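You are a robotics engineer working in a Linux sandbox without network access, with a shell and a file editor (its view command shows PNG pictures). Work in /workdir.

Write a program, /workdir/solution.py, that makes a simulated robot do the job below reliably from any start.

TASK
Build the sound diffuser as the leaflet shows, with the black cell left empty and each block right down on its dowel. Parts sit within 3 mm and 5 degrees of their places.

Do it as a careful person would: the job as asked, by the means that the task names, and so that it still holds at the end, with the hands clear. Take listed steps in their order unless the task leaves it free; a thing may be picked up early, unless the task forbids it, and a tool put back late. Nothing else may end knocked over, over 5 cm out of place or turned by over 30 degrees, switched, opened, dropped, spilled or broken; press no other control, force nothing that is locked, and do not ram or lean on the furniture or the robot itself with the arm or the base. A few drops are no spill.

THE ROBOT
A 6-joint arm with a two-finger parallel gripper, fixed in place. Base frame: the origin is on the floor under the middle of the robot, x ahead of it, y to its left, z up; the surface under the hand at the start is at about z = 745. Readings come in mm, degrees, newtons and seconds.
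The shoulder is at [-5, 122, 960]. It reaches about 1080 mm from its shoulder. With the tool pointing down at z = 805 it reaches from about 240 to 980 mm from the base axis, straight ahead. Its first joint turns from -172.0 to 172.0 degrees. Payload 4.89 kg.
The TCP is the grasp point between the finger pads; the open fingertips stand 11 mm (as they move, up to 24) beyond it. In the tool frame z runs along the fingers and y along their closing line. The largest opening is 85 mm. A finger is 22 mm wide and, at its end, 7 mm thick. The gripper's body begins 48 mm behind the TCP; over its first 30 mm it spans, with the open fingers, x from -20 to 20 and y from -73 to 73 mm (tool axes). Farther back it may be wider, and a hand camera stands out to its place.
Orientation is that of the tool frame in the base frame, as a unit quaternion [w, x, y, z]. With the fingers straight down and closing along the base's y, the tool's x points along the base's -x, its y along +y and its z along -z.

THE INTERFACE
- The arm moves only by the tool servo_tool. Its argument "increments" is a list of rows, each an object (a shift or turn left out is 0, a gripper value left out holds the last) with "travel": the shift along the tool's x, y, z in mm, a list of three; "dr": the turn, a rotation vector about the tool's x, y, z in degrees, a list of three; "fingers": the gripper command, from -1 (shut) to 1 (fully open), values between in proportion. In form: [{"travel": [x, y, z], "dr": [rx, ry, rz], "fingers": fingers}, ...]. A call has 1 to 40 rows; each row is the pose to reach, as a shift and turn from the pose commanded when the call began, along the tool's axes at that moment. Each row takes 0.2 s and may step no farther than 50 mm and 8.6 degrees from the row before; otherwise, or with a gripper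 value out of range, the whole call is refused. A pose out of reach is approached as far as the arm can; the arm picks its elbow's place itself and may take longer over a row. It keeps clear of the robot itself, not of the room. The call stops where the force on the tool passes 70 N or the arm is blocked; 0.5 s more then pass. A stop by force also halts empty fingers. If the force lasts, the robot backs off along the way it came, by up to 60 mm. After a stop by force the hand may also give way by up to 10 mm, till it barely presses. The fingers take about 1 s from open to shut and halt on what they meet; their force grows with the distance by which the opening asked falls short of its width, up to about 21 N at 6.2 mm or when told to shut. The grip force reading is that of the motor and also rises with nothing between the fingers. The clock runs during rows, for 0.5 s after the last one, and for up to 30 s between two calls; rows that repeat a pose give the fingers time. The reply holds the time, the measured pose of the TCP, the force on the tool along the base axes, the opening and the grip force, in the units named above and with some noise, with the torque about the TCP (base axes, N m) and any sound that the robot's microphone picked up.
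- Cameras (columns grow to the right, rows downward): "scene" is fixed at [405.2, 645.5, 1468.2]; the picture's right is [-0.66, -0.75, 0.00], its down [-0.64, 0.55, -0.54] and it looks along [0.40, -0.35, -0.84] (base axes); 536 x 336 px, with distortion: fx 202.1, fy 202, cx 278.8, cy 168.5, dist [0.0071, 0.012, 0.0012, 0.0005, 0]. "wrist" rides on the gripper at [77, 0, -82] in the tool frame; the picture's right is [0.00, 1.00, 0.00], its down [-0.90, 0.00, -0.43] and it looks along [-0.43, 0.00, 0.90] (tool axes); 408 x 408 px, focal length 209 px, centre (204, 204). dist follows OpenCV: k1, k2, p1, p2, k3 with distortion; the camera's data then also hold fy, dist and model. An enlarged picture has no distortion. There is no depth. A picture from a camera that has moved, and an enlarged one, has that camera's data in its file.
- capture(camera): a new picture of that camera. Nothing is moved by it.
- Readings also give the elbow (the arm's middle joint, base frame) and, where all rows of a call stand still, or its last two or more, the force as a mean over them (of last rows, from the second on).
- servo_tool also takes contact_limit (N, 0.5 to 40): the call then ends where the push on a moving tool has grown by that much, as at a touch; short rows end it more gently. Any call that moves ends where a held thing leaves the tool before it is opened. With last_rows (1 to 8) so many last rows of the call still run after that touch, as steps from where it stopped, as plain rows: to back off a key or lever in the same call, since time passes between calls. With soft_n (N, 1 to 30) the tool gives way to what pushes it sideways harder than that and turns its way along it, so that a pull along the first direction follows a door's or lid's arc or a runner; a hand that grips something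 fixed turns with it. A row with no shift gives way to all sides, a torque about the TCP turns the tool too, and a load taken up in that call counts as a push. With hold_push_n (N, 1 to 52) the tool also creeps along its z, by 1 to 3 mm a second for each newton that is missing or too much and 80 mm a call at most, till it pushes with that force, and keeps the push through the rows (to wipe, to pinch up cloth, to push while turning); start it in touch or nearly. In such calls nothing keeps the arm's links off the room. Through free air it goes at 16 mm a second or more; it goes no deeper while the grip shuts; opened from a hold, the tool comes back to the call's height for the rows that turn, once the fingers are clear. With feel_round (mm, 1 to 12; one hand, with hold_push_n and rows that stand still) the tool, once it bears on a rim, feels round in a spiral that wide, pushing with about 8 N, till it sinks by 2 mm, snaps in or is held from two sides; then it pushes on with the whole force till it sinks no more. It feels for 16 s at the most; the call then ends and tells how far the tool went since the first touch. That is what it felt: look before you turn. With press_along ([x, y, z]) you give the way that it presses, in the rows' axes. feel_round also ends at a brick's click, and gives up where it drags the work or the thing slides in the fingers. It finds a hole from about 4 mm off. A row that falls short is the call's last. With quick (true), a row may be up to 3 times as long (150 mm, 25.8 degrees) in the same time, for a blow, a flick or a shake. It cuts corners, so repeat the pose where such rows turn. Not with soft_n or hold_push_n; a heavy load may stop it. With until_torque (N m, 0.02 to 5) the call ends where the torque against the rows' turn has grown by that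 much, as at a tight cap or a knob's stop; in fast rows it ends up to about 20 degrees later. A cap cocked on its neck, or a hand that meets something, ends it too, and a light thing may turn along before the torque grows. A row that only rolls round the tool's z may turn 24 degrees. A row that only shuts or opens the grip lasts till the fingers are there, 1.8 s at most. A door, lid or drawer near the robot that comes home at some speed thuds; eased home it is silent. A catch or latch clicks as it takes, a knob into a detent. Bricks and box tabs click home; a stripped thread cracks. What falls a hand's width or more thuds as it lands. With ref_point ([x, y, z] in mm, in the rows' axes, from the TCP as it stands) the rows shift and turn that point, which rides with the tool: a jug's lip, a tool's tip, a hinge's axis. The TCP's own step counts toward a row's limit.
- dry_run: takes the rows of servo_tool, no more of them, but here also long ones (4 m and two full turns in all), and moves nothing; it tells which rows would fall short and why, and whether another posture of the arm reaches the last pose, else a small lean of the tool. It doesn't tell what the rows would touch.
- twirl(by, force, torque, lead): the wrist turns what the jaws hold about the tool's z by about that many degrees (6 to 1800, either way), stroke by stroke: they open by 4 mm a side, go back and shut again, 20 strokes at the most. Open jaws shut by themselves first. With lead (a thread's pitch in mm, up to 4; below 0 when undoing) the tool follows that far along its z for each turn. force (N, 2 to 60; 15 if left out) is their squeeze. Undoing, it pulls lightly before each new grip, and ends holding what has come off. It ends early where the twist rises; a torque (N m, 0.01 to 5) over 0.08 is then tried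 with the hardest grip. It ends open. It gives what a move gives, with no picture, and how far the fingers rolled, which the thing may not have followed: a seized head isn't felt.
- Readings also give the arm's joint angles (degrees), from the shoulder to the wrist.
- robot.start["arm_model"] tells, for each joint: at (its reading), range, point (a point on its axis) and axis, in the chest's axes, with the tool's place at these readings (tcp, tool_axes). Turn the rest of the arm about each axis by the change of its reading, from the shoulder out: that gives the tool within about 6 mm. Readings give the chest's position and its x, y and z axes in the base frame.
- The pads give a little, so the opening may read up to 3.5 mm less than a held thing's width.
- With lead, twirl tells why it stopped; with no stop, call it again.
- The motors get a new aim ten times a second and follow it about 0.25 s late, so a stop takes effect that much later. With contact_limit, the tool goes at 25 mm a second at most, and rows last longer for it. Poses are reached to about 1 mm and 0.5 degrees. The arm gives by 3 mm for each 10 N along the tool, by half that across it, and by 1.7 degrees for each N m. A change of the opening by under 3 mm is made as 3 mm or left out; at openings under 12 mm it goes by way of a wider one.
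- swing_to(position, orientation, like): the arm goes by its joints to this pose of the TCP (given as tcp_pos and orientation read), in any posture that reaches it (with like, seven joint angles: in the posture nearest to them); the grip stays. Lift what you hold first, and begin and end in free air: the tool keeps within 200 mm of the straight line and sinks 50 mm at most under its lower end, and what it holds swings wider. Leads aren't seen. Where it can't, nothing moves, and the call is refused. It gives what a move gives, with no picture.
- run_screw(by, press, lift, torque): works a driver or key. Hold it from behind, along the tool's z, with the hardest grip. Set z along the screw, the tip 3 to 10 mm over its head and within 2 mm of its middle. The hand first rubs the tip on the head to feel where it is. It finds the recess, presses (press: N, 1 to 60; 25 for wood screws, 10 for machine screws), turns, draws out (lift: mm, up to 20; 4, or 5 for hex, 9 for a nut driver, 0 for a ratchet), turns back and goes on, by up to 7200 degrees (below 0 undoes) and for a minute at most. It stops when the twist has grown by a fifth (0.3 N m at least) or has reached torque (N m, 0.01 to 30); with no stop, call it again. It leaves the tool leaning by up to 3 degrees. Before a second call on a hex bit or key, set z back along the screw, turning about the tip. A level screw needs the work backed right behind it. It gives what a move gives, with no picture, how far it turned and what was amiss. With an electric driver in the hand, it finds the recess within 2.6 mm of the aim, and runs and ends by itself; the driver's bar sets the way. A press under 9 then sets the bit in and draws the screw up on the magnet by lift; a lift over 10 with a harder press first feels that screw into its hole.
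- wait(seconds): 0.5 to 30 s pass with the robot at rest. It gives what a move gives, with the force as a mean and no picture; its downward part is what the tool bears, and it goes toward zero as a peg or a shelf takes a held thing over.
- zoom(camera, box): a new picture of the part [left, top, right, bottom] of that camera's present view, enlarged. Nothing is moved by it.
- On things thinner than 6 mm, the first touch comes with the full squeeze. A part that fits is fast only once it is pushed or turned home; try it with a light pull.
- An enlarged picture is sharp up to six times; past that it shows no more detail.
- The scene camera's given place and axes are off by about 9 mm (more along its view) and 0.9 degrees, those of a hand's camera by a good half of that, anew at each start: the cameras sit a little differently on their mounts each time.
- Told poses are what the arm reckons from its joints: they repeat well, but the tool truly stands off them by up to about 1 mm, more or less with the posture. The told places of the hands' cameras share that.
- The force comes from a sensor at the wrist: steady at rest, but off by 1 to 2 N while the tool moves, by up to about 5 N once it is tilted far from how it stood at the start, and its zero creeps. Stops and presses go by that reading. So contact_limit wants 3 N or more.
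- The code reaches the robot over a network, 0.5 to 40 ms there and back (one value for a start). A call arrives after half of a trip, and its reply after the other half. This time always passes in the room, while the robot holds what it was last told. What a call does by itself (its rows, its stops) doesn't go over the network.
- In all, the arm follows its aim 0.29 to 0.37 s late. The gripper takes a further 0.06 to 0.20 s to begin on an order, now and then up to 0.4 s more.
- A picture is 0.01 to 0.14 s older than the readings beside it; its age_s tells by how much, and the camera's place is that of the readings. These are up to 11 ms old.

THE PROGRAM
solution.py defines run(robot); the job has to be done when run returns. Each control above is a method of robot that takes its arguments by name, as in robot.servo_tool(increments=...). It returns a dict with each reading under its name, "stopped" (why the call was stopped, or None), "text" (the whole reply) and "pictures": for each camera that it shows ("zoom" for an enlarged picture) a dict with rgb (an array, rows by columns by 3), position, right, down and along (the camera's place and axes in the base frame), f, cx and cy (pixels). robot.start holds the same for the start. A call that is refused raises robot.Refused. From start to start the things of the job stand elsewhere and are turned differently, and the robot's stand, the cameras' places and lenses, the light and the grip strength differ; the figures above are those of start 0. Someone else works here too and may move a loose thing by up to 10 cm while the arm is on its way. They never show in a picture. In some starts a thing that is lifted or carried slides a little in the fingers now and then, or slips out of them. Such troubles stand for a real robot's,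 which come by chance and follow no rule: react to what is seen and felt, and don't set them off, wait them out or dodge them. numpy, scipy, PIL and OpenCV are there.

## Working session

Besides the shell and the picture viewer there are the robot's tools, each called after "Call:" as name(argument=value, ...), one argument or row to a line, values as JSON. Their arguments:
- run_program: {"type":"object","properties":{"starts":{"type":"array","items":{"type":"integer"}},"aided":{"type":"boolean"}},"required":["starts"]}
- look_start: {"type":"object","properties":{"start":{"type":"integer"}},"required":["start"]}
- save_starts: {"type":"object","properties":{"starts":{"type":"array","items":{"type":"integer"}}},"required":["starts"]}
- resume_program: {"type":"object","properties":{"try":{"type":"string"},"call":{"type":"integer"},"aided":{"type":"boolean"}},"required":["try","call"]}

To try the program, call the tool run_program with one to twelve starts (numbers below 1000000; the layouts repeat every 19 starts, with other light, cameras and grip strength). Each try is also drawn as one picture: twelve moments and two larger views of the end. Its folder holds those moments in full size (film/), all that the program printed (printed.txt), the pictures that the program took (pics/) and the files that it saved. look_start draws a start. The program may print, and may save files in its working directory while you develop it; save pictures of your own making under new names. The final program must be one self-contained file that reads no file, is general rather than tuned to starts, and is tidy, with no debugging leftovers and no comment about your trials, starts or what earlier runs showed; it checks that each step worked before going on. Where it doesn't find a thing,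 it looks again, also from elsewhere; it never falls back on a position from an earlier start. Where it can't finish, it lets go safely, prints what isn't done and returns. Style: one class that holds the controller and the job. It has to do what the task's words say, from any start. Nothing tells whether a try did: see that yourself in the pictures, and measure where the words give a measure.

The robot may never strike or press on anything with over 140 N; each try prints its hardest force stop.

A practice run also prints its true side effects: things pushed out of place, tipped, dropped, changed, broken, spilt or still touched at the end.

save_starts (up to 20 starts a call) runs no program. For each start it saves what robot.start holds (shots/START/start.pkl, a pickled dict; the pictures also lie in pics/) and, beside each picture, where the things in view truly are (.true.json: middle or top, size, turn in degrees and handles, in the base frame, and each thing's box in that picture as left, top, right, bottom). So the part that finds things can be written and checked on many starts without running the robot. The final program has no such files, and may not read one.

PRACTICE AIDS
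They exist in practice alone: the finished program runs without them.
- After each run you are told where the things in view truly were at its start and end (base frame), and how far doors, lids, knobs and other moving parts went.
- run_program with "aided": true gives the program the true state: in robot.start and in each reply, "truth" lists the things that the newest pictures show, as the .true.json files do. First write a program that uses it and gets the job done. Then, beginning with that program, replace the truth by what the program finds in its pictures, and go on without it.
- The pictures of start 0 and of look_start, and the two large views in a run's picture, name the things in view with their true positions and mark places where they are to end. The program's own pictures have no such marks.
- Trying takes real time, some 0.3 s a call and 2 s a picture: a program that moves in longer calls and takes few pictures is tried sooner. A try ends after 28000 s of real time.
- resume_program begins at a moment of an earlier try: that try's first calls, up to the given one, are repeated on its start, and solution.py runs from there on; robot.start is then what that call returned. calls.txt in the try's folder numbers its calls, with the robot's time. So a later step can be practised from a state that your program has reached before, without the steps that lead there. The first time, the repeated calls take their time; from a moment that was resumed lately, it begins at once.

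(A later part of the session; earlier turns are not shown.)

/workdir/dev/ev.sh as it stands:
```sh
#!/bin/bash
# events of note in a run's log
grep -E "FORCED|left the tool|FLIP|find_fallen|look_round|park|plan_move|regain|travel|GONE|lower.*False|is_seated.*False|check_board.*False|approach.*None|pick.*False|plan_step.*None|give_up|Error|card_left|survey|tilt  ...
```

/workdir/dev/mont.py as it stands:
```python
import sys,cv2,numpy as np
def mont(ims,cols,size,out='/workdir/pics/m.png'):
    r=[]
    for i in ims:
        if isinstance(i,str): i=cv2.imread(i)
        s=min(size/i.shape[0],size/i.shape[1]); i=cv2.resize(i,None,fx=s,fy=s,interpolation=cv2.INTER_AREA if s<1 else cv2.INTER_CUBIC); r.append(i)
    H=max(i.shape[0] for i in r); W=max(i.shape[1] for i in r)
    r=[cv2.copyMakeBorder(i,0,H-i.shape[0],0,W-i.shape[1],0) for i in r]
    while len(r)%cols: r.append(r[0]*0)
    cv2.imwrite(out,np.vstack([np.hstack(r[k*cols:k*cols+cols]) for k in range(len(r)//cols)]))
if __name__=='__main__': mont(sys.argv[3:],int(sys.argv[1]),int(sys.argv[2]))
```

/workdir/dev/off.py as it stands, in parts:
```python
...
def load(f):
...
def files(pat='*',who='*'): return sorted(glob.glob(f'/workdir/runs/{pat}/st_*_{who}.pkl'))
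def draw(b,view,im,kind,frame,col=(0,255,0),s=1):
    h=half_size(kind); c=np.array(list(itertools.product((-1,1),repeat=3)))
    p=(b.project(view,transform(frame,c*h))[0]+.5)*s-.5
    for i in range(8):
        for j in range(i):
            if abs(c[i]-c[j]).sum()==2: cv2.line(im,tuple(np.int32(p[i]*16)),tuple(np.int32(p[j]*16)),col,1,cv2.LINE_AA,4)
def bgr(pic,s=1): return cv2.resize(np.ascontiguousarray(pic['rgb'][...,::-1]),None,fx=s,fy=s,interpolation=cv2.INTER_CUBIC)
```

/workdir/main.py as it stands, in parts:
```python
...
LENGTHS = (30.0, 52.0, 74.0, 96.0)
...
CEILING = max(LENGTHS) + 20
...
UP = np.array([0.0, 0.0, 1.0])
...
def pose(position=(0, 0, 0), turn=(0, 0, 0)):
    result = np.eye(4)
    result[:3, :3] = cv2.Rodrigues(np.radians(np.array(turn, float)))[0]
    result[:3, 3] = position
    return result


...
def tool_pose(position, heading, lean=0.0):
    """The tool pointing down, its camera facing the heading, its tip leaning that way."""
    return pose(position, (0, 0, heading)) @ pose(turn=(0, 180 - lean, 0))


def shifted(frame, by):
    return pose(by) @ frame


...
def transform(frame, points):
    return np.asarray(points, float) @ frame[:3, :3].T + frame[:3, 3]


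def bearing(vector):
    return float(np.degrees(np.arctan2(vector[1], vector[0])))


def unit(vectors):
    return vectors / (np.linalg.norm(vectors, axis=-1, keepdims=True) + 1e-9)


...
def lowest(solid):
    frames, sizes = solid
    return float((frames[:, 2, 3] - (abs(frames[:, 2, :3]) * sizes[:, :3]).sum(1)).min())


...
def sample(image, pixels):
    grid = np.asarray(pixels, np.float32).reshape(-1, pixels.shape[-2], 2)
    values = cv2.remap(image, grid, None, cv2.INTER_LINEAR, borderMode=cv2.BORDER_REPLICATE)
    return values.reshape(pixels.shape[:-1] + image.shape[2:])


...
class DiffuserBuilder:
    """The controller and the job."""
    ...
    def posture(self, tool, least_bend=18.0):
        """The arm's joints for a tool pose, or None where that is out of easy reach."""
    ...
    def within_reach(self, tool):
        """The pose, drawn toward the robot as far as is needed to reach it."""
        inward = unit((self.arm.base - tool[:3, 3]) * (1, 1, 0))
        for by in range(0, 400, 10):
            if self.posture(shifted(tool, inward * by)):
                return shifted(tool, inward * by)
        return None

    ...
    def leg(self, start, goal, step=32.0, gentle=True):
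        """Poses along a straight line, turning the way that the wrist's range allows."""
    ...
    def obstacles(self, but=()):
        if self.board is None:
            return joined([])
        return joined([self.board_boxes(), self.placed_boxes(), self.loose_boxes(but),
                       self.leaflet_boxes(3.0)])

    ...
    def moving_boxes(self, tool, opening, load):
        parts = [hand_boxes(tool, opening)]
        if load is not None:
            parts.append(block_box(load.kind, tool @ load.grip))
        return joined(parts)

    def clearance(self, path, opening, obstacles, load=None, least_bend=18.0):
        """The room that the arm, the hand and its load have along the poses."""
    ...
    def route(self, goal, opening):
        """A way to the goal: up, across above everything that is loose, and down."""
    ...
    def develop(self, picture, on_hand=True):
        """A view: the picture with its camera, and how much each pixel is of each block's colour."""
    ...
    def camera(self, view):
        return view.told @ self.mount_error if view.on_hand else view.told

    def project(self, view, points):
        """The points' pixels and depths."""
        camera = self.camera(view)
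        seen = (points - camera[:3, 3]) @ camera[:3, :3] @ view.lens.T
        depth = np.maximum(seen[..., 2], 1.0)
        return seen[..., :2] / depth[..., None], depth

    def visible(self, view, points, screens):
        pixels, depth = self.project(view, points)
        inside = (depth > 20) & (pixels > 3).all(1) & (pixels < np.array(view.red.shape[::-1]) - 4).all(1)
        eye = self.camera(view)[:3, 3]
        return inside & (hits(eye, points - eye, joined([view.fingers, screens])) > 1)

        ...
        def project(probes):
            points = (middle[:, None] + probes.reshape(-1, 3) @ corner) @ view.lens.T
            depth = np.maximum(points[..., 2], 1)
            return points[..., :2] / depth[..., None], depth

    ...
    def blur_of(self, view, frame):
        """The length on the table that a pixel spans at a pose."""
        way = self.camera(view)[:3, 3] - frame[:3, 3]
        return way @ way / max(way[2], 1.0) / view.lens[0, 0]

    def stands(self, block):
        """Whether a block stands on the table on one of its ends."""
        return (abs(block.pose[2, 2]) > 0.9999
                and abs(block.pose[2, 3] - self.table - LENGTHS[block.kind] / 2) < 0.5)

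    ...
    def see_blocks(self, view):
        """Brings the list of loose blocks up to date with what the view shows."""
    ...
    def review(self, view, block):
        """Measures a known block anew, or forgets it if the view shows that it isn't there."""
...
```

```bash
cd /workdir/dev; nproc; cat det.py hole.py rv.py; ls ../runs/011_start14 | sed -E 's/st_[0-9]+_//' | sort | uniq -c
```

```text
2
from off import *
import time
R=[];miss=[];t0=time.time();n=0
for f in files('010*'):
    who=f.split('_',3)[-1][:-4]
    if who not in('survey','pick'): continue
    if who=='survey' and int(f.split('st_')[1][:3])>60 and np.random.default_rng(n).random()<.7: n+=1; continue
    b,pic,truth,d=load(f); n+=1
    if 'start17' in f: continue
    v=b.develop(pic); b.loose=[]; keep=[]; b.locate=lambda *a,**k:(keep.append(M.DiffuserBuilder.locate(b,*a,**k)),keep[-1])[1]; b.find_hole=lambda *a:0; b.see_blocks(v)
    fixed=joined([b.placed_boxes(),b.leaflet_boxes(),b.board_boxes()])
    for k in b.loose:
        t=min(truth,key=lambda t:np.linalg.norm((t.pose-k.pose)[:2,3])) if truth else None
        e=np.linalg.norm((t.pose-k.pose)[:2,3]) if t else 999
        dy=abs((bearing(t.pose[:,0])-bearing(k.pose[:,0])+45)%90-45) if t else 0
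        m=[x for x in keep if x.pose is k.pose][0]
        R.append((f[14:],k.kind,t and t.kind==k.kind and t.tilt<3,e,dy,k.doubt,m.seen,m.colour,m.edges,m.spill,k.pose[:2,3].round()))
    for t in truth:
        if t.tilt>2 or abs(t.pose[2,3]-745-LENGTHS[t.kind]/2)>2: continue
        if any(np.linalg.norm((t.pose-k.pose)[:2,3])<12 and k.kind==t.kind for k in b.loose): continue
        if not b.visible(v,t.pose[None,:3,3],fixed)[0] or b.blur_of(v,t.pose)>4.3: continue
        kp=b.loose; b.loose=[o for o in truth if o is not t]; m=b.locate([b.cover(v)],t.pose[None],t.kind,(1,1,0,0,0,1),fixed); b.loose=kp
        if m.seen>.85: miss.append((f[14:],t.kind,t.pose[:2,3],np.array([m.seen,m.colour,m.edges,m.spill])))
good=[r for r in R if r[2] and r[3]<5 and r[4]<6]; bad=[r for r in R if not(r[2] and r[3]<5 and r[4]<6)]
print('time',time.time()-t0,'good',len(good),'bad',len(bad),'missed',len(miss))
G=np.array([r[3:10] for r in good]); print('e dy blur seen colour edges spill'); print(np.percentile(G,[1,5,50,95,99],axis=0))
for r in bad[:int(sys.argv[1])]: print(r[0],r[1],r[2],np.array(r[3:10]),r[10])
for m in miss[:int(sys.argv[1])]: print('miss',*m)
from off import *
from mont import mont
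import re
def groups(pat):
    """each look_round: its state, its views, and the state after it"""
    for run in sorted(glob.glob('/workdir/runs/'+pat)):
        fs=sorted(glob.glob(run+'/st_*'),key=lambda f:int(f.split('st_')[-1].split('_')[0]))
        num=[int(f.split('st_')[-1].split('_')[0]) for f in fs]
        last=0
        for l in open(run+'/log.txt'):
            n=re.match(r'\[ *(\d+)',l)
            if n and ' look_round ' in l:
                n=int(n.group(1)); g=[f for f,k in zip(fs,num) if last<k<=n and 'look_round' in f][-4:]; last=n
                yield g,next((f for f,k in zip(fs,num) if k>n),None)
def face(b,v,k,end):
    g=np.linspace(-22,22,66); x,y=np.meshgrid(g,g)
    P=transform(k.pose,np.stack([x,y,x*0+end*LENGTHS[k.kind]/2],2)); way=b.camera(v)[:3,3]-P[33,33]
    sh=end*way@k.pose[:3,2]*v.lens[0,0]/(way@way)
    if sh<.15 or not b.visible(v,P[18:50:8,18:50:8].reshape(-1,3),b.obstacles([k])).all(): return None
    im=sample(v.rgb,b.project(v,P)[0])[...,::-1]; im=np.uint8(np.clip(im*150/im.max(2).mean(),0,255))
    im=cv2.resize(im,(110,110)); 
    circle=np.c_[np.cos(np.arange(12)*np.pi/6),np.sin(np.arange(12)*np.pi/6),np.zeros(12)]
    L=sample(v.light,b.project(v,transform(k.pose,np.r_[2*circle,10*circle]+UP*end*LENGTHS[k.kind]/2))[0])
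    cv2.putText(im,f'{end} s{sh:.2f}',(1,10),0,.38,(255,255,255)); cv2.putText(im,f'{np.percentile(L[12:],25)-np.median(L[:12]):.2f}',(1,105),0,.4,(255,255,255)); return im
if __name__=='__main__':
  ims=[]
  for g,after in groups(sys.argv[1]):
    if not after or not g: continue
    a=load(after)[0]; before=load(g[0])[0]
    for k in a.loose:
        if k.doubt!=0.5 or any(np.allclose(k.pose,o.pose) for o in before.loose): continue
        row=[]
        for f in g:
            b,pic,_,_=load(f); v=b.develop(pic)
            row+=[im for end in(-1,1) if (im:=face(a,v,k,end)) is not None]
        row=(row+[np.zeros((110,110,3),np.uint8)]*4)[:4]; cv2.putText(row[3],g[-1][19:26]+g[-1].split('st_')[-1][:3],(1,60),0,.4,(0,255,255)); ims.append(np.hstack(row))
  mont(ims,3,440)
"""rv.py run call x y : how review sees the known block nearest x,y in the picture of that call"""
from off import *
from mont import mont
ims=[]
for spec in sys.argv[1:]:
    run,call,x,y=spec.split(',')
    b,pic,truth,d=load(glob.glob(f'/workdir/runs/{run}/st_{int(call):03d}_*')[0])
    v=b.develop(pic); k=min(b.loose,key=lambda k:np.linalg.norm(k.pose[:2,3]-(float(x),float(y))))
    keep=[]; b.locate=lambda *a,**kw:(keep.append(M.DiffuserBuilder.locate(b,*a,**kw)),keep[-1])[1]
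    im=bgr(pic,2); draw(b,v,im,k.kind,k.pose,(255,0,0),2); p=k.pose.copy(); dbt=k.doubt; b.review(v,k)
    if keep: m=keep[-1]; draw(b,v,im,k.kind,m.pose,(0,255,0),2); print(spec,k.kind,'doubt',dbt,'blur',b.blur_of(v,p),{n:round(x,2) for n,x in vars(m).items() if n!='pose'})
    col=np.uint8(np.clip(sum(c[...,None]*np.array(q) for c,q in zip(v.colours,((180,255,255),(200,200,0),(40,40,160),(0,150,255)))),0,255))
    u=np.clip(b.project(v,p[None,:3,3])[0][0].astype(int),90,318)
    ims+=[im[2*u[1]-180:2*u[1]+180,2*u[0]-180:2*u[0]+180],col[u[1]-90:u[1]+90,u[0]-90:u[0]+90]]
mont(ims,4,360)
     69 approach.pkl
      8 calibrate.pkl
      1 calls.txt
     27 check_grip.pkl
      1 film
      1 film.png
      2 find_board.pkl
      2 find_leaflet.pkl
     15 insert.pkl
     15 is_seated.pkl
      1 log.txt
     92 look_round.pkl
      1 pics
      1 printed.txt
      1 solution.py
     11 survey.pkl
```

```bash
cd /workdir/dev; cat > rep.py <<'EOF'
"""rep.py pattern: replays see_blocks on logged states; false removals, additions and missed moves against the truth"""
from off import *
import time
from multiprocessing import Pool
def one(f):
    out=[]
    b,pic,truth,d=load(f)
    if b.leaflet is None or not truth: return out
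    v=b.develop(pic); before=[(k,k.pose.copy()) for k in b.loose]; b.find_hole=lambda *a:0
    keep={}; loc=M.DiffuserBuilder.locate
    def locate(covers,frames,kind,*a,**k):
        m=loc(b,covers,frames,kind,*a,**k); keep[tuple(frames[0][:2,3].round(1))]=m; keep[id(m.pose)]=m; return m
    b.locate=locate
    b.see_blocks(v)
    def near(kind,p):
        c=[np.linalg.norm((t.pose-p)[:3,3]) for t in truth if t.kind==kind]; return min(c+[999])
    def s(m): return '' if m is None else f'seen {m.seen:.2f} col {m.colour:.2f} edg {m.edges:.2f} sp {m.spill:.2f}'
    tag=f.split('/')[-2]+' '+f.split('/')[-1][3:-4]
    for k,p in before:
        alive=any(k is o for o in b.loose); e=near(k.kind,p); m=keep.get(tuple(p[:2,3].round(1)))
        out.append(('n',))
        if not alive and e<6: out.append(('removed',tag,k.kind,p[:3,3].round(),round(e,1),'blur %.1f'%b.blur_of(v,p),'doubt %.1f'%k.doubt,s(m), 'readded' if any(o.kind==k.kind and np.linalg.norm((o.pose-p)[:3,3])<8 for o in b.loose) else ''))
        if alive and k.view is v and near(k.kind,k.pose)>5: out.append(('wrong',tag,k.kind,k.pose[:3,3].round(),round(near(k.kind,k.pose),1),'was',round(e,1),'blur %.1f'%b.blur_of(v,p),s(m)))
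    for k in b.loose:
        if not any(k is o for o,_ in before) and near(k.kind,k.pose)>6: out.append(('added',tag,k.kind,k.pose[:3,3].round(),round(near(k.kind,k.pose),1),'blur %.1f'%b.blur_of(v,k.pose),s(keep.get(id(k.pose)))))
    return out
if __name__=='__main__':
    fs=[f for w in ('approach','look_round','survey') for f in files(sys.argv[1],w)]
    t=time.time()
    R=[r for o in Pool(2).map(one,fs) for r in o]
    print(len(fs),'views',time.time()-t,Counter(r[0] for r in R))
    for r in [r for r in R if r[0]!='n'][:int(sys.argv[2])]: print(*r)
EOF
OMP_NUM_THREADS=1 python3 rep.py '011*' 60
```

```text
383 views 87.06655955314636 Counter({'n': 3071, 'added': 4, 'removed': 1, 'wrong': 1})
removed 011_start17 212_approach 2 [577. 453. 781.] 1.5 blur 1.1 doubt 1.7 seen 1.00 col 0.67 edg 0.93 sp 0.00 
added 011_start14 090_look_round 0 [ 676. -119.  761.] 247.6 blur 1.2 seen 1.00 col 0.82 edg 0.64 sp 0.27
added 011_start14 507_look_round 2 [659. 537. 783.] 21.9 blur 1.1 seen 1.00 col 1.00 edg 0.62 sp 0.25
added 011_start14 535_look_round 2 [659. 538. 783.] 22.0 blur 1.1 seen 1.00 col 0.97 edg 0.62 sp 0.25
wrong 011_start17 060_look_round 3 [804.  48. 792.] 5.3 was 2.5 blur 3.2 seen 1.00 col 0.97 edg 0.88 sp 0.00
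added 011_start5 214_look_round 3 [1156.  138.  793.] 401.4 blur 2.6 seen 0.69 col 1.00 edg 0.64 sp 0.01
```

```bash
cd /workdir/dev; cat mont.py; cat > show.py <<'EOF'
"""show.py run,call,kind,x,y : the picture of that call round a place, with the found blocks after see_blocks"""
from off import *
from mont import mont
ims=[]
for spec in sys.argv[1:]:
    run,call,kind,x,y=spec.split(',')
    b,pic,truth,d=load(glob.glob(f'/workdir/runs/{run}/st_{int(call):03d}_*')[0])
    v=b.develop(pic); b.see_blocks(v); im=bgr(pic,2)
    for k in b.loose: draw(b,v,im,k.kind,k.pose,(0,255,0),2)
    col=np.uint8(np.clip(sum(c[...,None]*np.array(q) for c,q in zip(v.colours,((180,255,255),(200,200,0),(40,40,160),(0,150,255)))),0,255))
    u=np.clip(b.project(v,np.array([[float(x),float(y),780]]))[0][0].astype(int),90,318)
    ims+=[im[2*u[1]-180:2*u[1]+180,2*u[0]-180:2*u[0]+180],col[u[1]-90:u[1]+90,u[0]-90:u[0]+90]]
mont(ims,4,360)
EOF
python3 show.py 011_start17,212,2,577,453 011_start14,90,0,676,-119 011_start14,507,2,659,537 011_start5,214,3,1156,138
```

```text
import sys,cv2,numpy as np
def mont(ims,cols,size,out='/workdir/pics/m.png'):
    r=[]
    for i in ims:
        if isinstance(i,str): i=cv2.imread(i)
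        s=min(size/i.shape[0],size/i.shape[1]); i=cv2.resize(i,None,fx=s,fy=s,interpolation=cv2.INTER_AREA if s<1 else cv2.INTER_CUBIC); r.append(i)
    H=max(i.shape[0] for i in r); W=max(i.shape[1] for i in r)
    r=[cv2.copyMakeBorder(i,0,H-i.shape[0],0,W-i.shape[1],0) for i in r]
    while len(r)%cols: r.append(r[0]*0)
    cv2.imwrite(out,np.vstack([np.hstack(r[k*cols:k*cols+cols]) for k in range(len(r)//cols)]))
if __name__=='__main__': mont(sys.argv[3:],int(sys.argv[1]),int(sys.argv[2]))
```

View /workdir/pics/m.png

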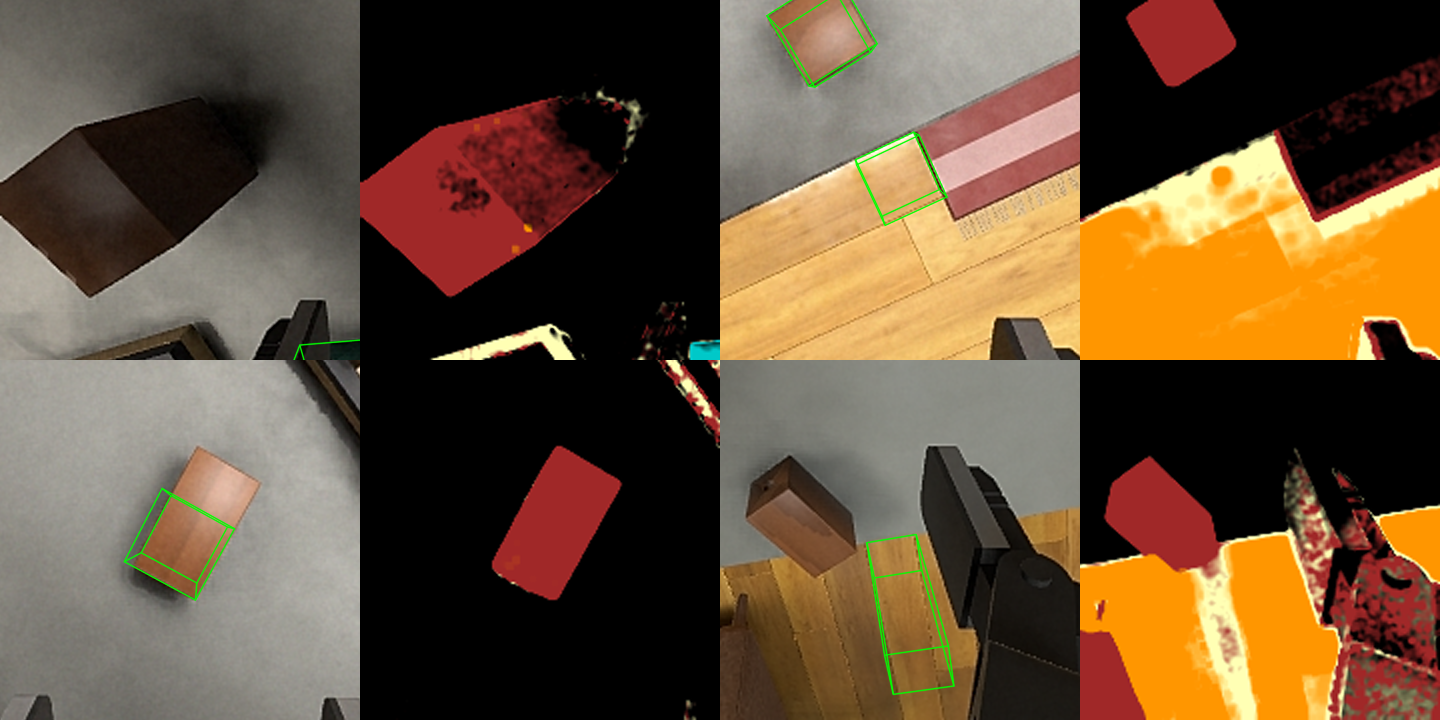

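```bash
cd /workdir/dev; OMP_NUM_THREADS=1 python3 det.py 30
```

```text
time 73.1391248703003 good 807 bad 11 missed 5
e dy blur seen colour edges spill
[[ 0.13  0.02  0.7   0.67  0.89  0.65  0.  ]
 [ 0.21  0.05  1.01  0.76  0.92  0.73  0.  ]
 [ 0.84  0.46  4.03  1.    0.99  0.88  0.  ]
 [ 2.19  2.13 11.39  1.    1.    0.98  0.06]
 [ 2.96  3.21 17.51  1.    1.    0.99  0.18]]
010_start10/st_033_survey.pkl 3 True [ 1.71  6.11 10.93  0.82  1.    0.88  0.  ] [726. 583.]
010_start13/st_043_pick.pkl 3 True [2.99 8.14 5.5  0.82 0.89 0.68 0.  ] [642.  51.]
010_start13/st_131_pick.pkl 2 True [ 1.62  9.   22.55  0.77  1.    0.62  0.08] [492. 474.]
010_start4/st_039_survey.pkl 2 True [ 6.08  0.26 25.06  1.    0.91  0.61  0.  ] [733. 384.]
010_start4/st_071_pick.pkl 0 False [275.82  33.12   4.2    1.     0.86   0.66   0.26] [ 392. -225.]
010_start4/st_141_pick.pkl 2 True [ 5.46  1.74 12.65  0.69  0.82  0.72  0.  ] [726. 389.]
010_start7/st_035_survey.pkl 1 True [ 0.89  7.05 16.22  0.88  0.98  0.74  0.07] [729. 453.]
010_start7/st_055_pick.pkl 3 True [ 5.71 15.5   7.57  0.77  0.94  0.62  0.  ] [694.  47.]
010_start8/st_049_survey.pkl 0 True [ 8.32  2.14 10.86  1.    0.8   0.69  0.  ] [840. 207.]
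010_start9/st_033_survey.pkl 2 True [ 1.51 16.95 16.92  0.84  0.98  0.75  0.  ] [732. 489.]
010_start9/st_126_pick.pkl 3 True [ 3.62 14.56  5.6   0.81  1.    0.83  0.  ] [531. 173.]
miss 010_start12/st_034_survey.pkl 0 [ 515. -342.] [1.   0.99 0.56 0.  ]
miss 010_start6/st_033_survey.pkl 0 [ 505. -648.] [0.88 0.99 0.58 0.  ]
miss 010_start6/st_039_survey.pkl 0 [ 477. -267.] [1.   0.99 0.58 0.  ]
miss 010_start6/st_043_survey.pkl 0 [ 386. -535.] [1.   1.   0.57 0.  ]
miss 010_start8/st_059_survey.pkl 0 [649.  83.] [1.   0.73 0.97 0.  ]
```

```bash
cd /workdir/dev; ./ev.sh ../runs/011_start5 230 | tail -40; echo; sed -n '/^\[4[67][0-9] /,/^\[54[0-9] /p' ../runs/011_start14/log.txt | cut -c1-260 | head -90
```

```text
[ 29 49.7] survey () -> 3 views leaflet (572.9,55.5,744.8 yaw 86.2 tilt 0.0) spots 64 missing []
[ 29 49.7] measure_card -> None card_left -338.5 
[190 371.8] FORCED DROP of kind 2 at (811.7,-79.6,920.2 yaw 103.6 tilt 159.9)
[193 379.2] TRUTH new long diffuser block [802. -37. 787.] yaw 104.0 tilt 78
[193 379.2] travel ((601.5,23.7,954.8 yaw 154.0 tilt 135.0),60.00) -> False 
[199 390.5] find_fallen (4 views,2,[811.8 -79.4 764.78]) -> True FOUND (801.1,-36.7,787.7 yaw 10.2 tilt 101.1) true long d=[ 0.88 -0.34 -0.67] dyaw=3.8 tilt=78 [seen 0.99 col 0.99 edg 0.92 spill 0.00] cpu 1.9
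[199 390.5] look_round ([811.8 -79.4 903.9],240) -> None missing [] placed 11 cpu 3.7
[199 390.5] plan_move -> grasp[k2 for lie at (801.1,-36.7,787.7 yaw 10.2 tilt 101.1) tool (795.8,-7.4,806.1 yaw -79.8 tilt 178.9) lean -100 hold 22 open 60.0 cost 8] 
[206 407.2] FORCED DROP of kind 2 at (921.9,116.7,893.0 yaw -104.3 tilt 170.1)
[207 410.7] park (lie) -> None 
[210 414.5] TRUTH new long diffuser block [1082. 77. 765.] yaw 28.0 tilt 90
[212 418.7] travel ((692.9,166.9,954.8 yaw 167.7 tilt 135.0),60.00) -> False 
[216 425.8] find_hole (4 views,{kind=2,pose=(1081.2,77.3,764.4 yaw 89.9 tilt 89.9),doubt=0.50}) -> None FLIP (1081.2,77.3,764.4 yaw 89.9 tilt 89.9) 
[216 425.8] find_fallen (4 views,2,[921.7 116.6 764.78]) -> True FOUND (1081.2,77.3,764.4 yaw 89.9 tilt 89.9) true long d=[ 0.75 -0.31 0.61] dyaw=28.1 tilt=90 [seen 1.00 col 0.99 edg 0.95 spill 0.02] cpu 2.1
[216 425.8] look_round ([921.7 116.6 884.1],240) -> None missing [] placed 11 cpu 3.8
[216 425.8] plan_move -> None 
[216 425.8] plan_step ((3,2)) -> None 
[218 432.8] travel ((602.3,20.8,954.8 yaw 153.7 tilt 135.0),60.00) -> False 
[224 444.1] look_round ([812.1 -83.53 774.89],240) -> None missing [] placed 11 cpu 2.0
[224 444.1] plan_move -> None 
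[224 444.1] plan_step ((3,2)) -> None 
[228 451.8] travel ((602.6,20.9,954.8 yaw 153.7 tilt 135.0),60.00) -> False 
[232 458.9] look_round ([812.41 -83.37 774.88],240) -> None missing [] placed 11 cpu 2.0
[232 458.9] plan_move -> None 
[232 458.9] plan_step ((3,2)) -> None 
[232 458.9] give_up () -> None 

[460  966.5]  TRUTH new long diffuser block [772. -28. 782.] yaw -92.0 tilt 0
[460  966.5]  see_blocks (view) -> None n=5 (was 5) fresh 2  cpu 0.4
[462  968.9]  see_blocks (view) -> None n=5 (was 5) fresh 1  cpu 0.4
[462  968.9] approach  -> grasp[k2 for (1, 3) at (772.6,-27.8,782.8 yaw 87.0 tilt 0.0) tool (772.6,-27.8,810.3 yaw 87.0 tilt 180.0) lean 0 hold 32 open 60.0 cost -19]  cpu 0.9
[465  976.4] pick  -> True  cpu 0.0
[467  982.1]   TRUTH new long diffuser block [638. 376. 848.] yaw -80.0 tilt 0
[467  982.1]  check_grip () -> True change [-0.75  0.19  0.16  0.05  0.69  0.05] true long d=[-1.45 -0.35 -0.5 ] dyaw=0.1 tilt=0 [seen 1.00 col 0.87 edg 1.00 spill 0.05] cpu 0.3
[468  982.1]  check_board (1 views,0.50) -> True change [-0.7  -0.84  0.    0.09] share 0.97 cpu 0.0
[469  987.1]   stop: stopped in row 20: the force on the tool changed by as much as was asked; the commanded pose now lies on the r [638.1, 376.5, 825.1] F [1.1, 0.7, 1.6] gap 40.0 
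[469  987.1]  lower ((638.3,375.6,797.8 yaw -79.7 tilt 0.0),36.00,arr) -> True  cpu 0.0
[472  990.0]   TRUTH new long diffuser block [638. 375. 797.] yaw -79.0 tilt 0
[472  990.0]  is_seated ((1,3)) -> True true long d=[-0.32 -0.63 -0.81] dyaw=0.7 tilt=0 [seen 1.00 col 0.95 edg 0.93 spill 0.12] off [ 0.29 -0.47 -1.5  -0.   -0.   -0.16] cpu 0.2
[472  990.0] insert ((1,3)) -> None  cpu 0.6
[472  990.0]  plan_move  -> grasp[k2 for lie at (673.0,523.6,782.8 yaw -49.6 tilt 180.0) tool (667.8,529.7,812.4 yaw 130.4 tilt 140.0) lean -140 hold 30 open 60.0 cost 81]  cpu 0.0
[472  990.0] plan_step ((3,2)) -> grasp[k2 for lie at (673.0,523.6,782.8 yaw -49.6 tilt 180.0) tool (667.8,529.7,812.4 yaw 130.4 tilt 140.0) lean -140 hold 30 open 60.0 cost 81]  cpu 0.1
[474  992.9]  see_blocks (view) -> None n=4 (was 4) fresh 1  cpu 0.3
[476  996.4]  see_blocks (view) -> None n=4 (was 4) fresh 1  cpu 0.3
[476  996.4] approach  -> grasp[k2 for lie at (672.7,523.5,782.8 yaw -139.7 tilt 180.0) tool (667.5,529.6,812.4 yaw 130.3 tilt 140.0) lean -140 hold 30 open 60.0 cost 80]  cpu 0.8
[479 1004.1] pick  -> True  cpu 0.0
[482 1013.6]   TRUTH new long diffuser block [672. 523. 792.] yaw 21.0 tilt 90
[482 1013.6]  check_grip () -> True change [-0.76 -0.08  0.15 -0.08 -0.61  0.03] true long d=[-0.07 -0.81 -0.31] dyaw=12.9 tilt=90 [seen 1.00 col 0.99 edg 1.00 spill 0.10] cpu 0.3
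[483 1016.5]   stop: stopped in row 10: the force on the tool changed by as much as was asked; the commanded pose now lies on the r [662.5, 550.9, 774.3] F [1.1, -0.8, 0.3] gap 40.0 
[483 1016.5]  lower ((672.4,523.4,765.8 yaw 110.5 tilt 90.0),10,((0,0))) -> True  cpu 0.0
[485 1019.1] park (lie) -> None  cpu 0.7
[485 1019.1]  plan_move  -> grasp[k2 for stand at (672.4,523.4,765.8 yaw 110.5 tilt 90.0) tool (674.6,517.5,783.1 yaw -69.5 tilt 150.0) lean -60 hold 26 open 60.0 cost 91]  cpu 0.2
[485 1019.1] plan_step ((3,2)) -> grasp[k2 for stand at (672.4,523.4,765.8 yaw 110.5 tilt 90.0) tool (674.6,517.5,783.1 yaw -69.5 tilt 150.0) lean -60 hold 26 open 60.0 cost 91]  cpu 0.2
[487 1023.4]  TRUTH new long diffuser block [663. 525. 765.] yaw 32.0 tilt 90
[487 1023.4]  see_blocks (view) -> None n=3 (was 4) fresh 0  GONE k2(672.4,523.4,765.8 yaw 110.5 tilt 90.0) cpu 0.3
[487 1023.4] approach  -> None  cpu 0.4
[495 1038.7]  check_board (4 views,3.00) -> True change [-1.41  0.23 -0.   -0.19] share 0.89 cpu 0.1
[495 1038.7]  see_blocks (view) -> None n=3 (was 3) fresh 0  cpu 0.3
[495 1038.7]  see_blocks (view) -> None n=3 (was 3) fresh 0  cpu 0.3
[495 1038.7]  see_blocks (view) -> None n=3 (was 3) fresh 0  cpu 0.3
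[495 1038.7]  see_blocks (view) -> None n=3 (was 3) fresh 0  cpu 0.3
[495 1038.7]  find_fallen (4 views,2,[672.43 523.4  765.76]) -> True FOUND (663.6,525.5,766.3 yaw 172.5 tilt 90.3) true long d=[-0.6  -0.52 -1.34] dyaw=39.5 tilt=90 [seen 1.00 col 0.96 edg 0.87 spill 0.00] cpu 1.9
[495 1038.7] look_round ([672.43 523.4  765.82],240) -> None missing [] placed 11 cpu 3.6
[495 1038.7] plan_step ((3,2)) -> grasp[k2 for (3, 2) at (663.6,525.5,766.3 yaw 172.5 tilt 90.3) tool (647.8,551.4,772.4 yaw -59.3 tilt 119.7) lean 30 hold 30 open 60.0 cost 96]  cpu 0.0
[498 1049.3]  see_blocks (view) -> None n=4 (was 4) fresh 0  cpu 0.3
[500 1053.9]   find_hole (1 views,{kind=2,pose=(663.0,525.3,765.9 yaw -134.2 tilt 90.1),doubt=2.13}) -> None FLIP (663.0,525.3,765.9 yaw -134.2 tilt 90.1) cpu 0.0
[500 1053.9]  see_blocks (view) -> None n=4 (was 4) fresh 1  cpu 0.3
[500 1053.9] approach  -> None  cpu 0.7
[500 1053.9]  plan_move  -> grasp[k2 for stand at (663.0,525.3,765.9 yaw -134.2 tilt 90.1) tool (666.1,519.9,783.1 yaw -57.7 tilt 149.9) lean -60 hold 26 open 60.0 cost 93]  cpu 0.2
[500 1053.9] plan_step ((3,2)) -> grasp[k2 for stand at (663.0,525.3,765.9 yaw -134.2 tilt 90.1) tool (666.1,519.9,783.1 yaw -57.7 tilt 149.9) lean -60 hold 26 open 60.0 cost 93]  cpu 0.2
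[502 1058.8]  see_blocks (view) -> None n=4 (was 4) fresh 1  cpu 0.3
[504 1062.5]  see_blocks (view) -> None n=3 (was 4) fresh 0  GONE k2(663.4,525.8,765.9 yaw -129.0 tilt 90.2) cpu 0.3
[504 1062.5] approach  -> None  cpu 0.9
[513 1079.5]  check_board (4 views,3.00) -> True change [ 0.14 -0.04 -0.01  0.01] share 0.94 cpu 0.1
[513 1079.5]  see_blocks (view) -> None n=4 (was 3) fresh 1 NEW k2(659.4,537.3,782.8 yaw 32.6 tilt 0.0) cpu 0.3
[513 1079.5]  see_blocks (view) -> None n=3 (was 4) fresh 0  GONE k2(659.4,537.3,782.8 yaw 32.6 tilt 0.0) cpu 0.3
[513 1079.5]  see_blocks (view) -> None n=3 (was 3) fresh 0  cpu 0.3
[513 1079.5]  see_blocks (view) -> None n=3 (was 3) fresh 0  cpu 0.3
[513 1079.5]  find_fallen (4 views,2,[662.96 525.33 765.76]) -> True FOUND (663.9,525.5,766.0 yaw -1.0 tilt 90.4) true long d=[-0.86 -0.47 -1.01] dyaw=33.0 tilt=90 [seen 1.00 col 0.96 edg 0.87 spill 0.00] cpu 1.9
[513 1079.5] look_round ([662.96 525.33 765.91],240) -> None missing [] placed 11 cpu 3.8
[513 1079.5] plan_step ((3,2)) -> grasp[k2 for (3, 2) at (663.9,525.5,766.0 yaw -1.0 tilt 90.4) tool (648.0,551.3,772.0 yaw -59.7 tilt 119.6) lean 30 hold 30 open 60.0 cost 96]  cpu 0.0
[516 1090.3]  see_blocks (view) -> None n=4 (was 4) fresh 0  cpu 0.3
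[518 1095.0]   find_hole (1 views,{kind=2,pose=(663.2,525.4,765.7 yaw 38.9 tilt 90.1),doubt=1.58}) -> None FLIP (663.2,525.4,765.7 yaw 38.9 tilt 90.1) cpu 0.0
[518 1095.0]  see_blocks (view) -> None n=4 (was 4) fresh 1  cpu 0.3
[518 1095.0] approach  -> None  cpu 0.8
[518 1095.0]  plan_move  -> grasp[k2 for stand at (663.2,525.4,765.7 yaw 38.9 tilt 90.1) tool (677.0,503.1,776.5 yaw 122.4 tilt 149.9) lean 60 hold 31 open 60.0 cost 94]  cpu 0.4
[518 1095.0] plan_step ((3,2)) -> grasp[k2 for stand at (663.2,525.4,765.7 yaw 38.9 tilt 90.1) tool (677.0,503.1,776.5 yaw 122.4 tilt 149.9) lean 60 hold 31 open 60.0 cost 94]  cpu 0.4
[518 1095.0]  travel ((668.9,516.0,915.8 yaw 123.8 tilt 180.0),60.00) -> False  cpu 0.4
[518 1095.0]  travel ((693.7,475.1,832.7 yaw 122.4 tilt 149.9)) -> False  cpu 0.4
[518 1095.0] approach  -> None  cpu 1.1
[527 1114.6]  check_board (4 views,3.00) -> True change [-0.07  0.04 -0.01  0.05] share 0.90 cpu 0.1
[527 1114.6]  see_blocks (view) -> None n=3 (was 3) fresh 0  cpu 0.3
[527 1114.6]  see_blocks (view) -> None n=3 (was 3) fresh 0  cpu 0.3
[527 1114.6]  see_blocks (view) -> None n=3 (was 3) fresh 0  cpu 0.3
[527 1114.6]  see_blocks (view) -> None n=3 (was 3) fresh 0  cpu 0.3
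[527 1114.6]  find_fallen (4 views,2,[663.21 525.4  765.76]) -> True FOUND (663.9,525.6,765.8 yaw -148.7 tilt 90.3) true long d=[-0.89 -0.63 -0.76] dyaw=0.7 tilt=90 [seen 1.00 col 0.95 edg 0.86 spill 0.00] cpu 1.8
[527 1114.6] look_round ([663.21 525.4  765.71],240) -> None missing [] placed 11 cpu 3.4
[527 1114.6] plan_step ((3,2)) -> grasp[k2 for (3, 2) at (663.9,525.6,765.8 yaw -148.7 tilt 90.3) tool (648.1,551.4,771.8 yaw -59.9 tilt 119.7) lean 30 hold 30 open 60.0 cost 96]  cpu 0.0
[530 1125.0]  see_blocks (view) -> None n=4 (was 4) fresh 0  cpu 0.3
[532 1129.6]   find_hole (1 views,{kind=2,pose=(663.4,525.2,765.6 yaw -148.0 tilt 90.1),doubt=1.56}) -> None FLIP (663.4,525.2,765.6 yaw -148.0 tilt 90.1) cpu 0.0
[532 1129.6]  see_blocks (view) -> None n=4 (was 4) fresh 1  cpu 0.3
[532 1129.6] approach  -> None  cpu 0.7
[532 1129.6]  plan_move  -> grasp[k2 for stand at (663.4,525.2,765.6 yaw -148.0 tilt 90.1) tool (667.4,518.2,790.2 yaw 122.4 tilt 139.9) lean 50 hold 16 open 60.0 cost 94]  cpu 0.4
[532 1129.6] plan_step ((3,2)) -> grasp[k2 for stand at (663.4,525.2,765.6 yaw -148.0 tilt 90.1) tool (667.4,518.2,790.2 yaw 122.4 tilt 139.9) lean 50 hold 16 open 60.0 cost 94]  cpu 0.5
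[532 1129.6]  travel ((669.3,516.0,915.8 yaw 125.7 tilt 180.0),60.00) -> False  cpu 0.4
[532 1129.6]  travel ((687.6,485.2,836.1 yaw 122.4 tilt 139.9)) -> False  cpu 0.4
[532 1129.6] approach  -> None  cpu 1.2
[541 1149.4]  check_board (4 views,3.00) -> True change [-0.09 -0.13 -0.01 -0.05] share 0.95 cpu 0.1
```

```bash
cd /workdir/dev; cat > t2.py <<'EOF'
from off import *
b,pic,truth,d=load(files('011_start14','approach')[0].replace(files('011_start14','approach')[0].split('st_')[-1],'518_approach.pkl'))
j=b.posture(b.aim,0); print('aim',b.aim[:3,3],j.heading,j.roll)
goal=tool_pose((668.9,516,915.8),123.8-180); jg=b.posture(goal,0); print(goal, jg.heading,jg.roll)
ob=b.obstacles()
print([b.clearance([e],60,ob,None,5.0) for e in (b.aim,goal)])
for up in (0,20,50,100,150,200,300):
    t=shifted(b.aim,UP*up); print(up,b.posture(t) is not None,b.posture(t,10) is not None,b.within_reach(t) is not None and b.within_reach(t)[:3,3],b.clearance([t],60,ob,None,10.0))
print(b.route(goal,60))
print(np.degrees(np.arccos(-b.aim[2,2])))
EOF
python3 t2.py
```

```text
aim [618.28 599.41 804.19] 104.85324525985021 -53.32073896310962
[[ -0.56   0.83   0.   668.9 ]
 [  0.83   0.56  -0.   516.  ]
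 [ -0.     0.    -1.   915.8 ]
 [  0.     0.     0.     1.  ]] -56.2 86.82246351684105
[25.0, 25.0]
0 True True [618.28 599.41 804.19] 25.0
20 True True [618.28 599.41 824.19] 25.0
50 True True [618.28 599.41 854.19] 25.0
100 False True [611.46 592.09 904.19] 25.0
150 False False [604.65 584.77 954.19] -inf
200 False False [ 597.83  577.45 1004.19] -inf
300 False False [ 570.58  548.17 1104.19] -inf
None
60.40393446696086
```

```bash
cd /workdir/dev; cat >> t2.py <<'EOF'
ends=(b.aim,goal); floors=[e[2,3]+max(0,b.table+CEILING-lowest(b.moving_boxes(e,60,None))) for e in ends]; print(floors)
tops=[b.within_reach(shifted(e,UP*(f-e[2,3]))) for e,f in zip(ends,floors)]
for a,c in ((b.aim,tops[0]),tops):
    print('leg')
    for t in b.leg(a,c):
        j=b.posture(t,0); print(t[:3,3],'tilt %.0f'%np.degrees(np.arccos(-t[2,2])),'lean dir %.0f'%bearing(t[:3,2]),j and (round(j.heading),round(j.roll)),b.posture(t,10) is not None,b.clearance([t],60,ob,None,10.))
EOF
python3 t2.py | tail -40
```

```text
200 False False [ 597.83  577.45 1004.19] -inf
300 False False [ 570.58  548.17 1104.19] -inf
None
60.40393446696086
[np.float64(881.467204357076), np.float64(915.8)]
leg
[617.3  598.36 815.23] tilt 60 lean dir -58 (105, -53) True 25.0
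[615.36 596.27 837.31] tilt 60 lean dir -58 (105, -53) True 25.0
[613.41 594.18 859.39] tilt 60 lean dir -58 (105, -53) True 25.0
[612.44 593.13 870.43] tilt 60 lean dir -58 (105, -53) True 25.0
[611.46 592.09 881.47] tilt 60 lean dir -58 (105, -53) True 25.0
leg
[612.27 591.01 881.95] tilt 60 lean dir -61 (102, -51) True 25.0
[613.9  588.86 882.92] tilt 58 lean dir -65 None False -inf
[616.21 585.8  884.31] tilt 55 lean dir -72 None False -inf
[618.53 582.73 885.69] tilt 53 lean dir -79 None False -inf
[620.84 579.66 887.07] tilt 51 lean dir -86 None False -inf
[623.16 576.59 888.46] tilt 48 lean dir -93 None False -inf
[625.48 573.52 889.84] tilt 46 lean dir -100 None False -inf
[627.79 570.46 891.23] tilt 43 lean dir -107 None False -inf
[630.11 567.39 892.61] tilt 41 lean dir -113 None False -inf
[632.42 564.32 894.  ] tilt 38 lean dir -120 None False -inf
[634.74 561.25 895.38] tilt 36 lean dir -127 None False -inf
[637.06 558.18 896.76] tilt 34 lean dir -134 None False -inf
[639.37 555.12 898.15] tilt 31 lean dir -141 None False -inf
[641.69 552.05 899.53] tilt 29 lean dir -148 None False -inf
[644.   548.98 900.92] tilt 26 lean dir -154 None False -inf
[646.32 545.91 902.3 ] tilt 24 lean dir -161 (14, 18) False -inf
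[648.64 542.84 903.69] tilt 21 lean dir -168 (7, 24) True 25.0
[650.95 539.78 905.07] tilt 19 lean dir -175 (0, 30) True 25.0
[653.27 536.71 906.46] tilt 16 lean dir 178 (-7, 37) True 25.0
[655.58 533.64 907.84] tilt 14 lean dir 172 (-15, 44) True 25.0
[657.9  530.57 909.22] tilt 12 lean dir 165 (-22, 51) True 25.0
[660.22 527.5  910.61] tilt 9 lean dir 158 (-29, 59) True 25.0
[662.53 524.44 911.99] tilt 7 lean dir 151 (-37, 66) True 25.0
[664.85 521.37 913.38] tilt 4 lean dir 144 (-44, 74) True 25.0
[666.47 519.22 914.35] tilt 3 lean dir 140 (-49, 79) True 25.0
[667.28 518.15 914.83] tilt 2 lean dir 137 (-51, 82) True 25.0
[668.09 517.07 915.32] tilt 1 lean dir 135 (-54, 84) True 25.0
[668.9 516.  915.8] tilt 0 lean dir 61 (-56, 87) True 25.0
```

```bash
cd /workdir/dev; cat > hole2.py <<'EOF'
"""spottiness of block ends in all logged views"""
from off import *
from mont import mont
from multiprocessing import Pool
def test(b,v,k,end):
    x,y=np.meshgrid(*[np.arange(-16,17.)]*2)
    P=transform(k.pose,np.stack([x,y,np.full_like(x,end*LENGTHS[k.kind]/2)],2)); way=b.camera(v)[:3,3]-P[16,16]
    sh=end*way@k.pose[:3,2]*v.lens[0,0]/(way@way)
    if sh<.3 or not b.visible(v,P[6:27:10,6:27:10].reshape(-1,3),b.obstacles([k])).all(): return None
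    px=b.project(v,P)[0]; L=sample(v.light,px)
    spots=abs(cv2.GaussianBlur(L,(0,0),1.2)-cv2.GaussianBlur(L,(0,0),3.0)); r=np.hypot(x,y)
    inner=np.sqrt((spots[r<5.5]**2).mean()); ring=np.sqrt((spots[(r>9)&(r<12)]**2).mean())
    im=sample(v.rgb,px)[...,::-1]; im=np.uint8(np.clip(im*150/im.max(2).mean(),0,255)); im=cv2.resize(im,(100,100))
    cv2.putText(im,f's{sh:.1f} f{end*unit(way)@k.pose[:3,2]:.2f}',(1,10),0,.36,(255,255,255)); cv2.putText(im,f'{inner:.3f} {ring:.3f}',(1,96),0,.38,(255,255,255))
    return sh,inner,ring,im
def one(f):
    b,pic,truth,d=load(f); v=b.develop(pic); out=[]
    if b.leaflet is None: return out
    b.find_hole=lambda *a:0
    for k in list(b.loose):
        b.review(v,k)
        if not any(k is o for o in b.loose) or (k.view is not v and b.stands(k)): continue
        for end in(-1,1):
            r=test(b,v,k,end)
            if r: out.append((f,b.stands(k))+r)
    return out
if __name__=='__main__':
    R=[r for o in Pool(2).map(one,[f for w in('approach','look_round') for f in files(sys.argv[1],w)]) for r in o]
    print(len(R)); A=np.array([r[2:5] for r in R]); print(np.percentile(A,[5,50,80,90,95,99],axis=0)*[1,100,100])
    R.sort(key=lambda r:-r[3]); mont([r[5] for r in R[:98]],14,100)
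EOF
OMP_NUM_THREADS=1 python3 hole2.py '011*'
```

```text
425
[[ 0.49  0.25  0.27]
 [ 0.87  0.68  0.65]
 [ 1.12  1.27  1.48]
 [ 1.19  2.17  1.81]
 [ 1.22  4.93  2.87]
 [ 1.78 35.94  6.87]]
```

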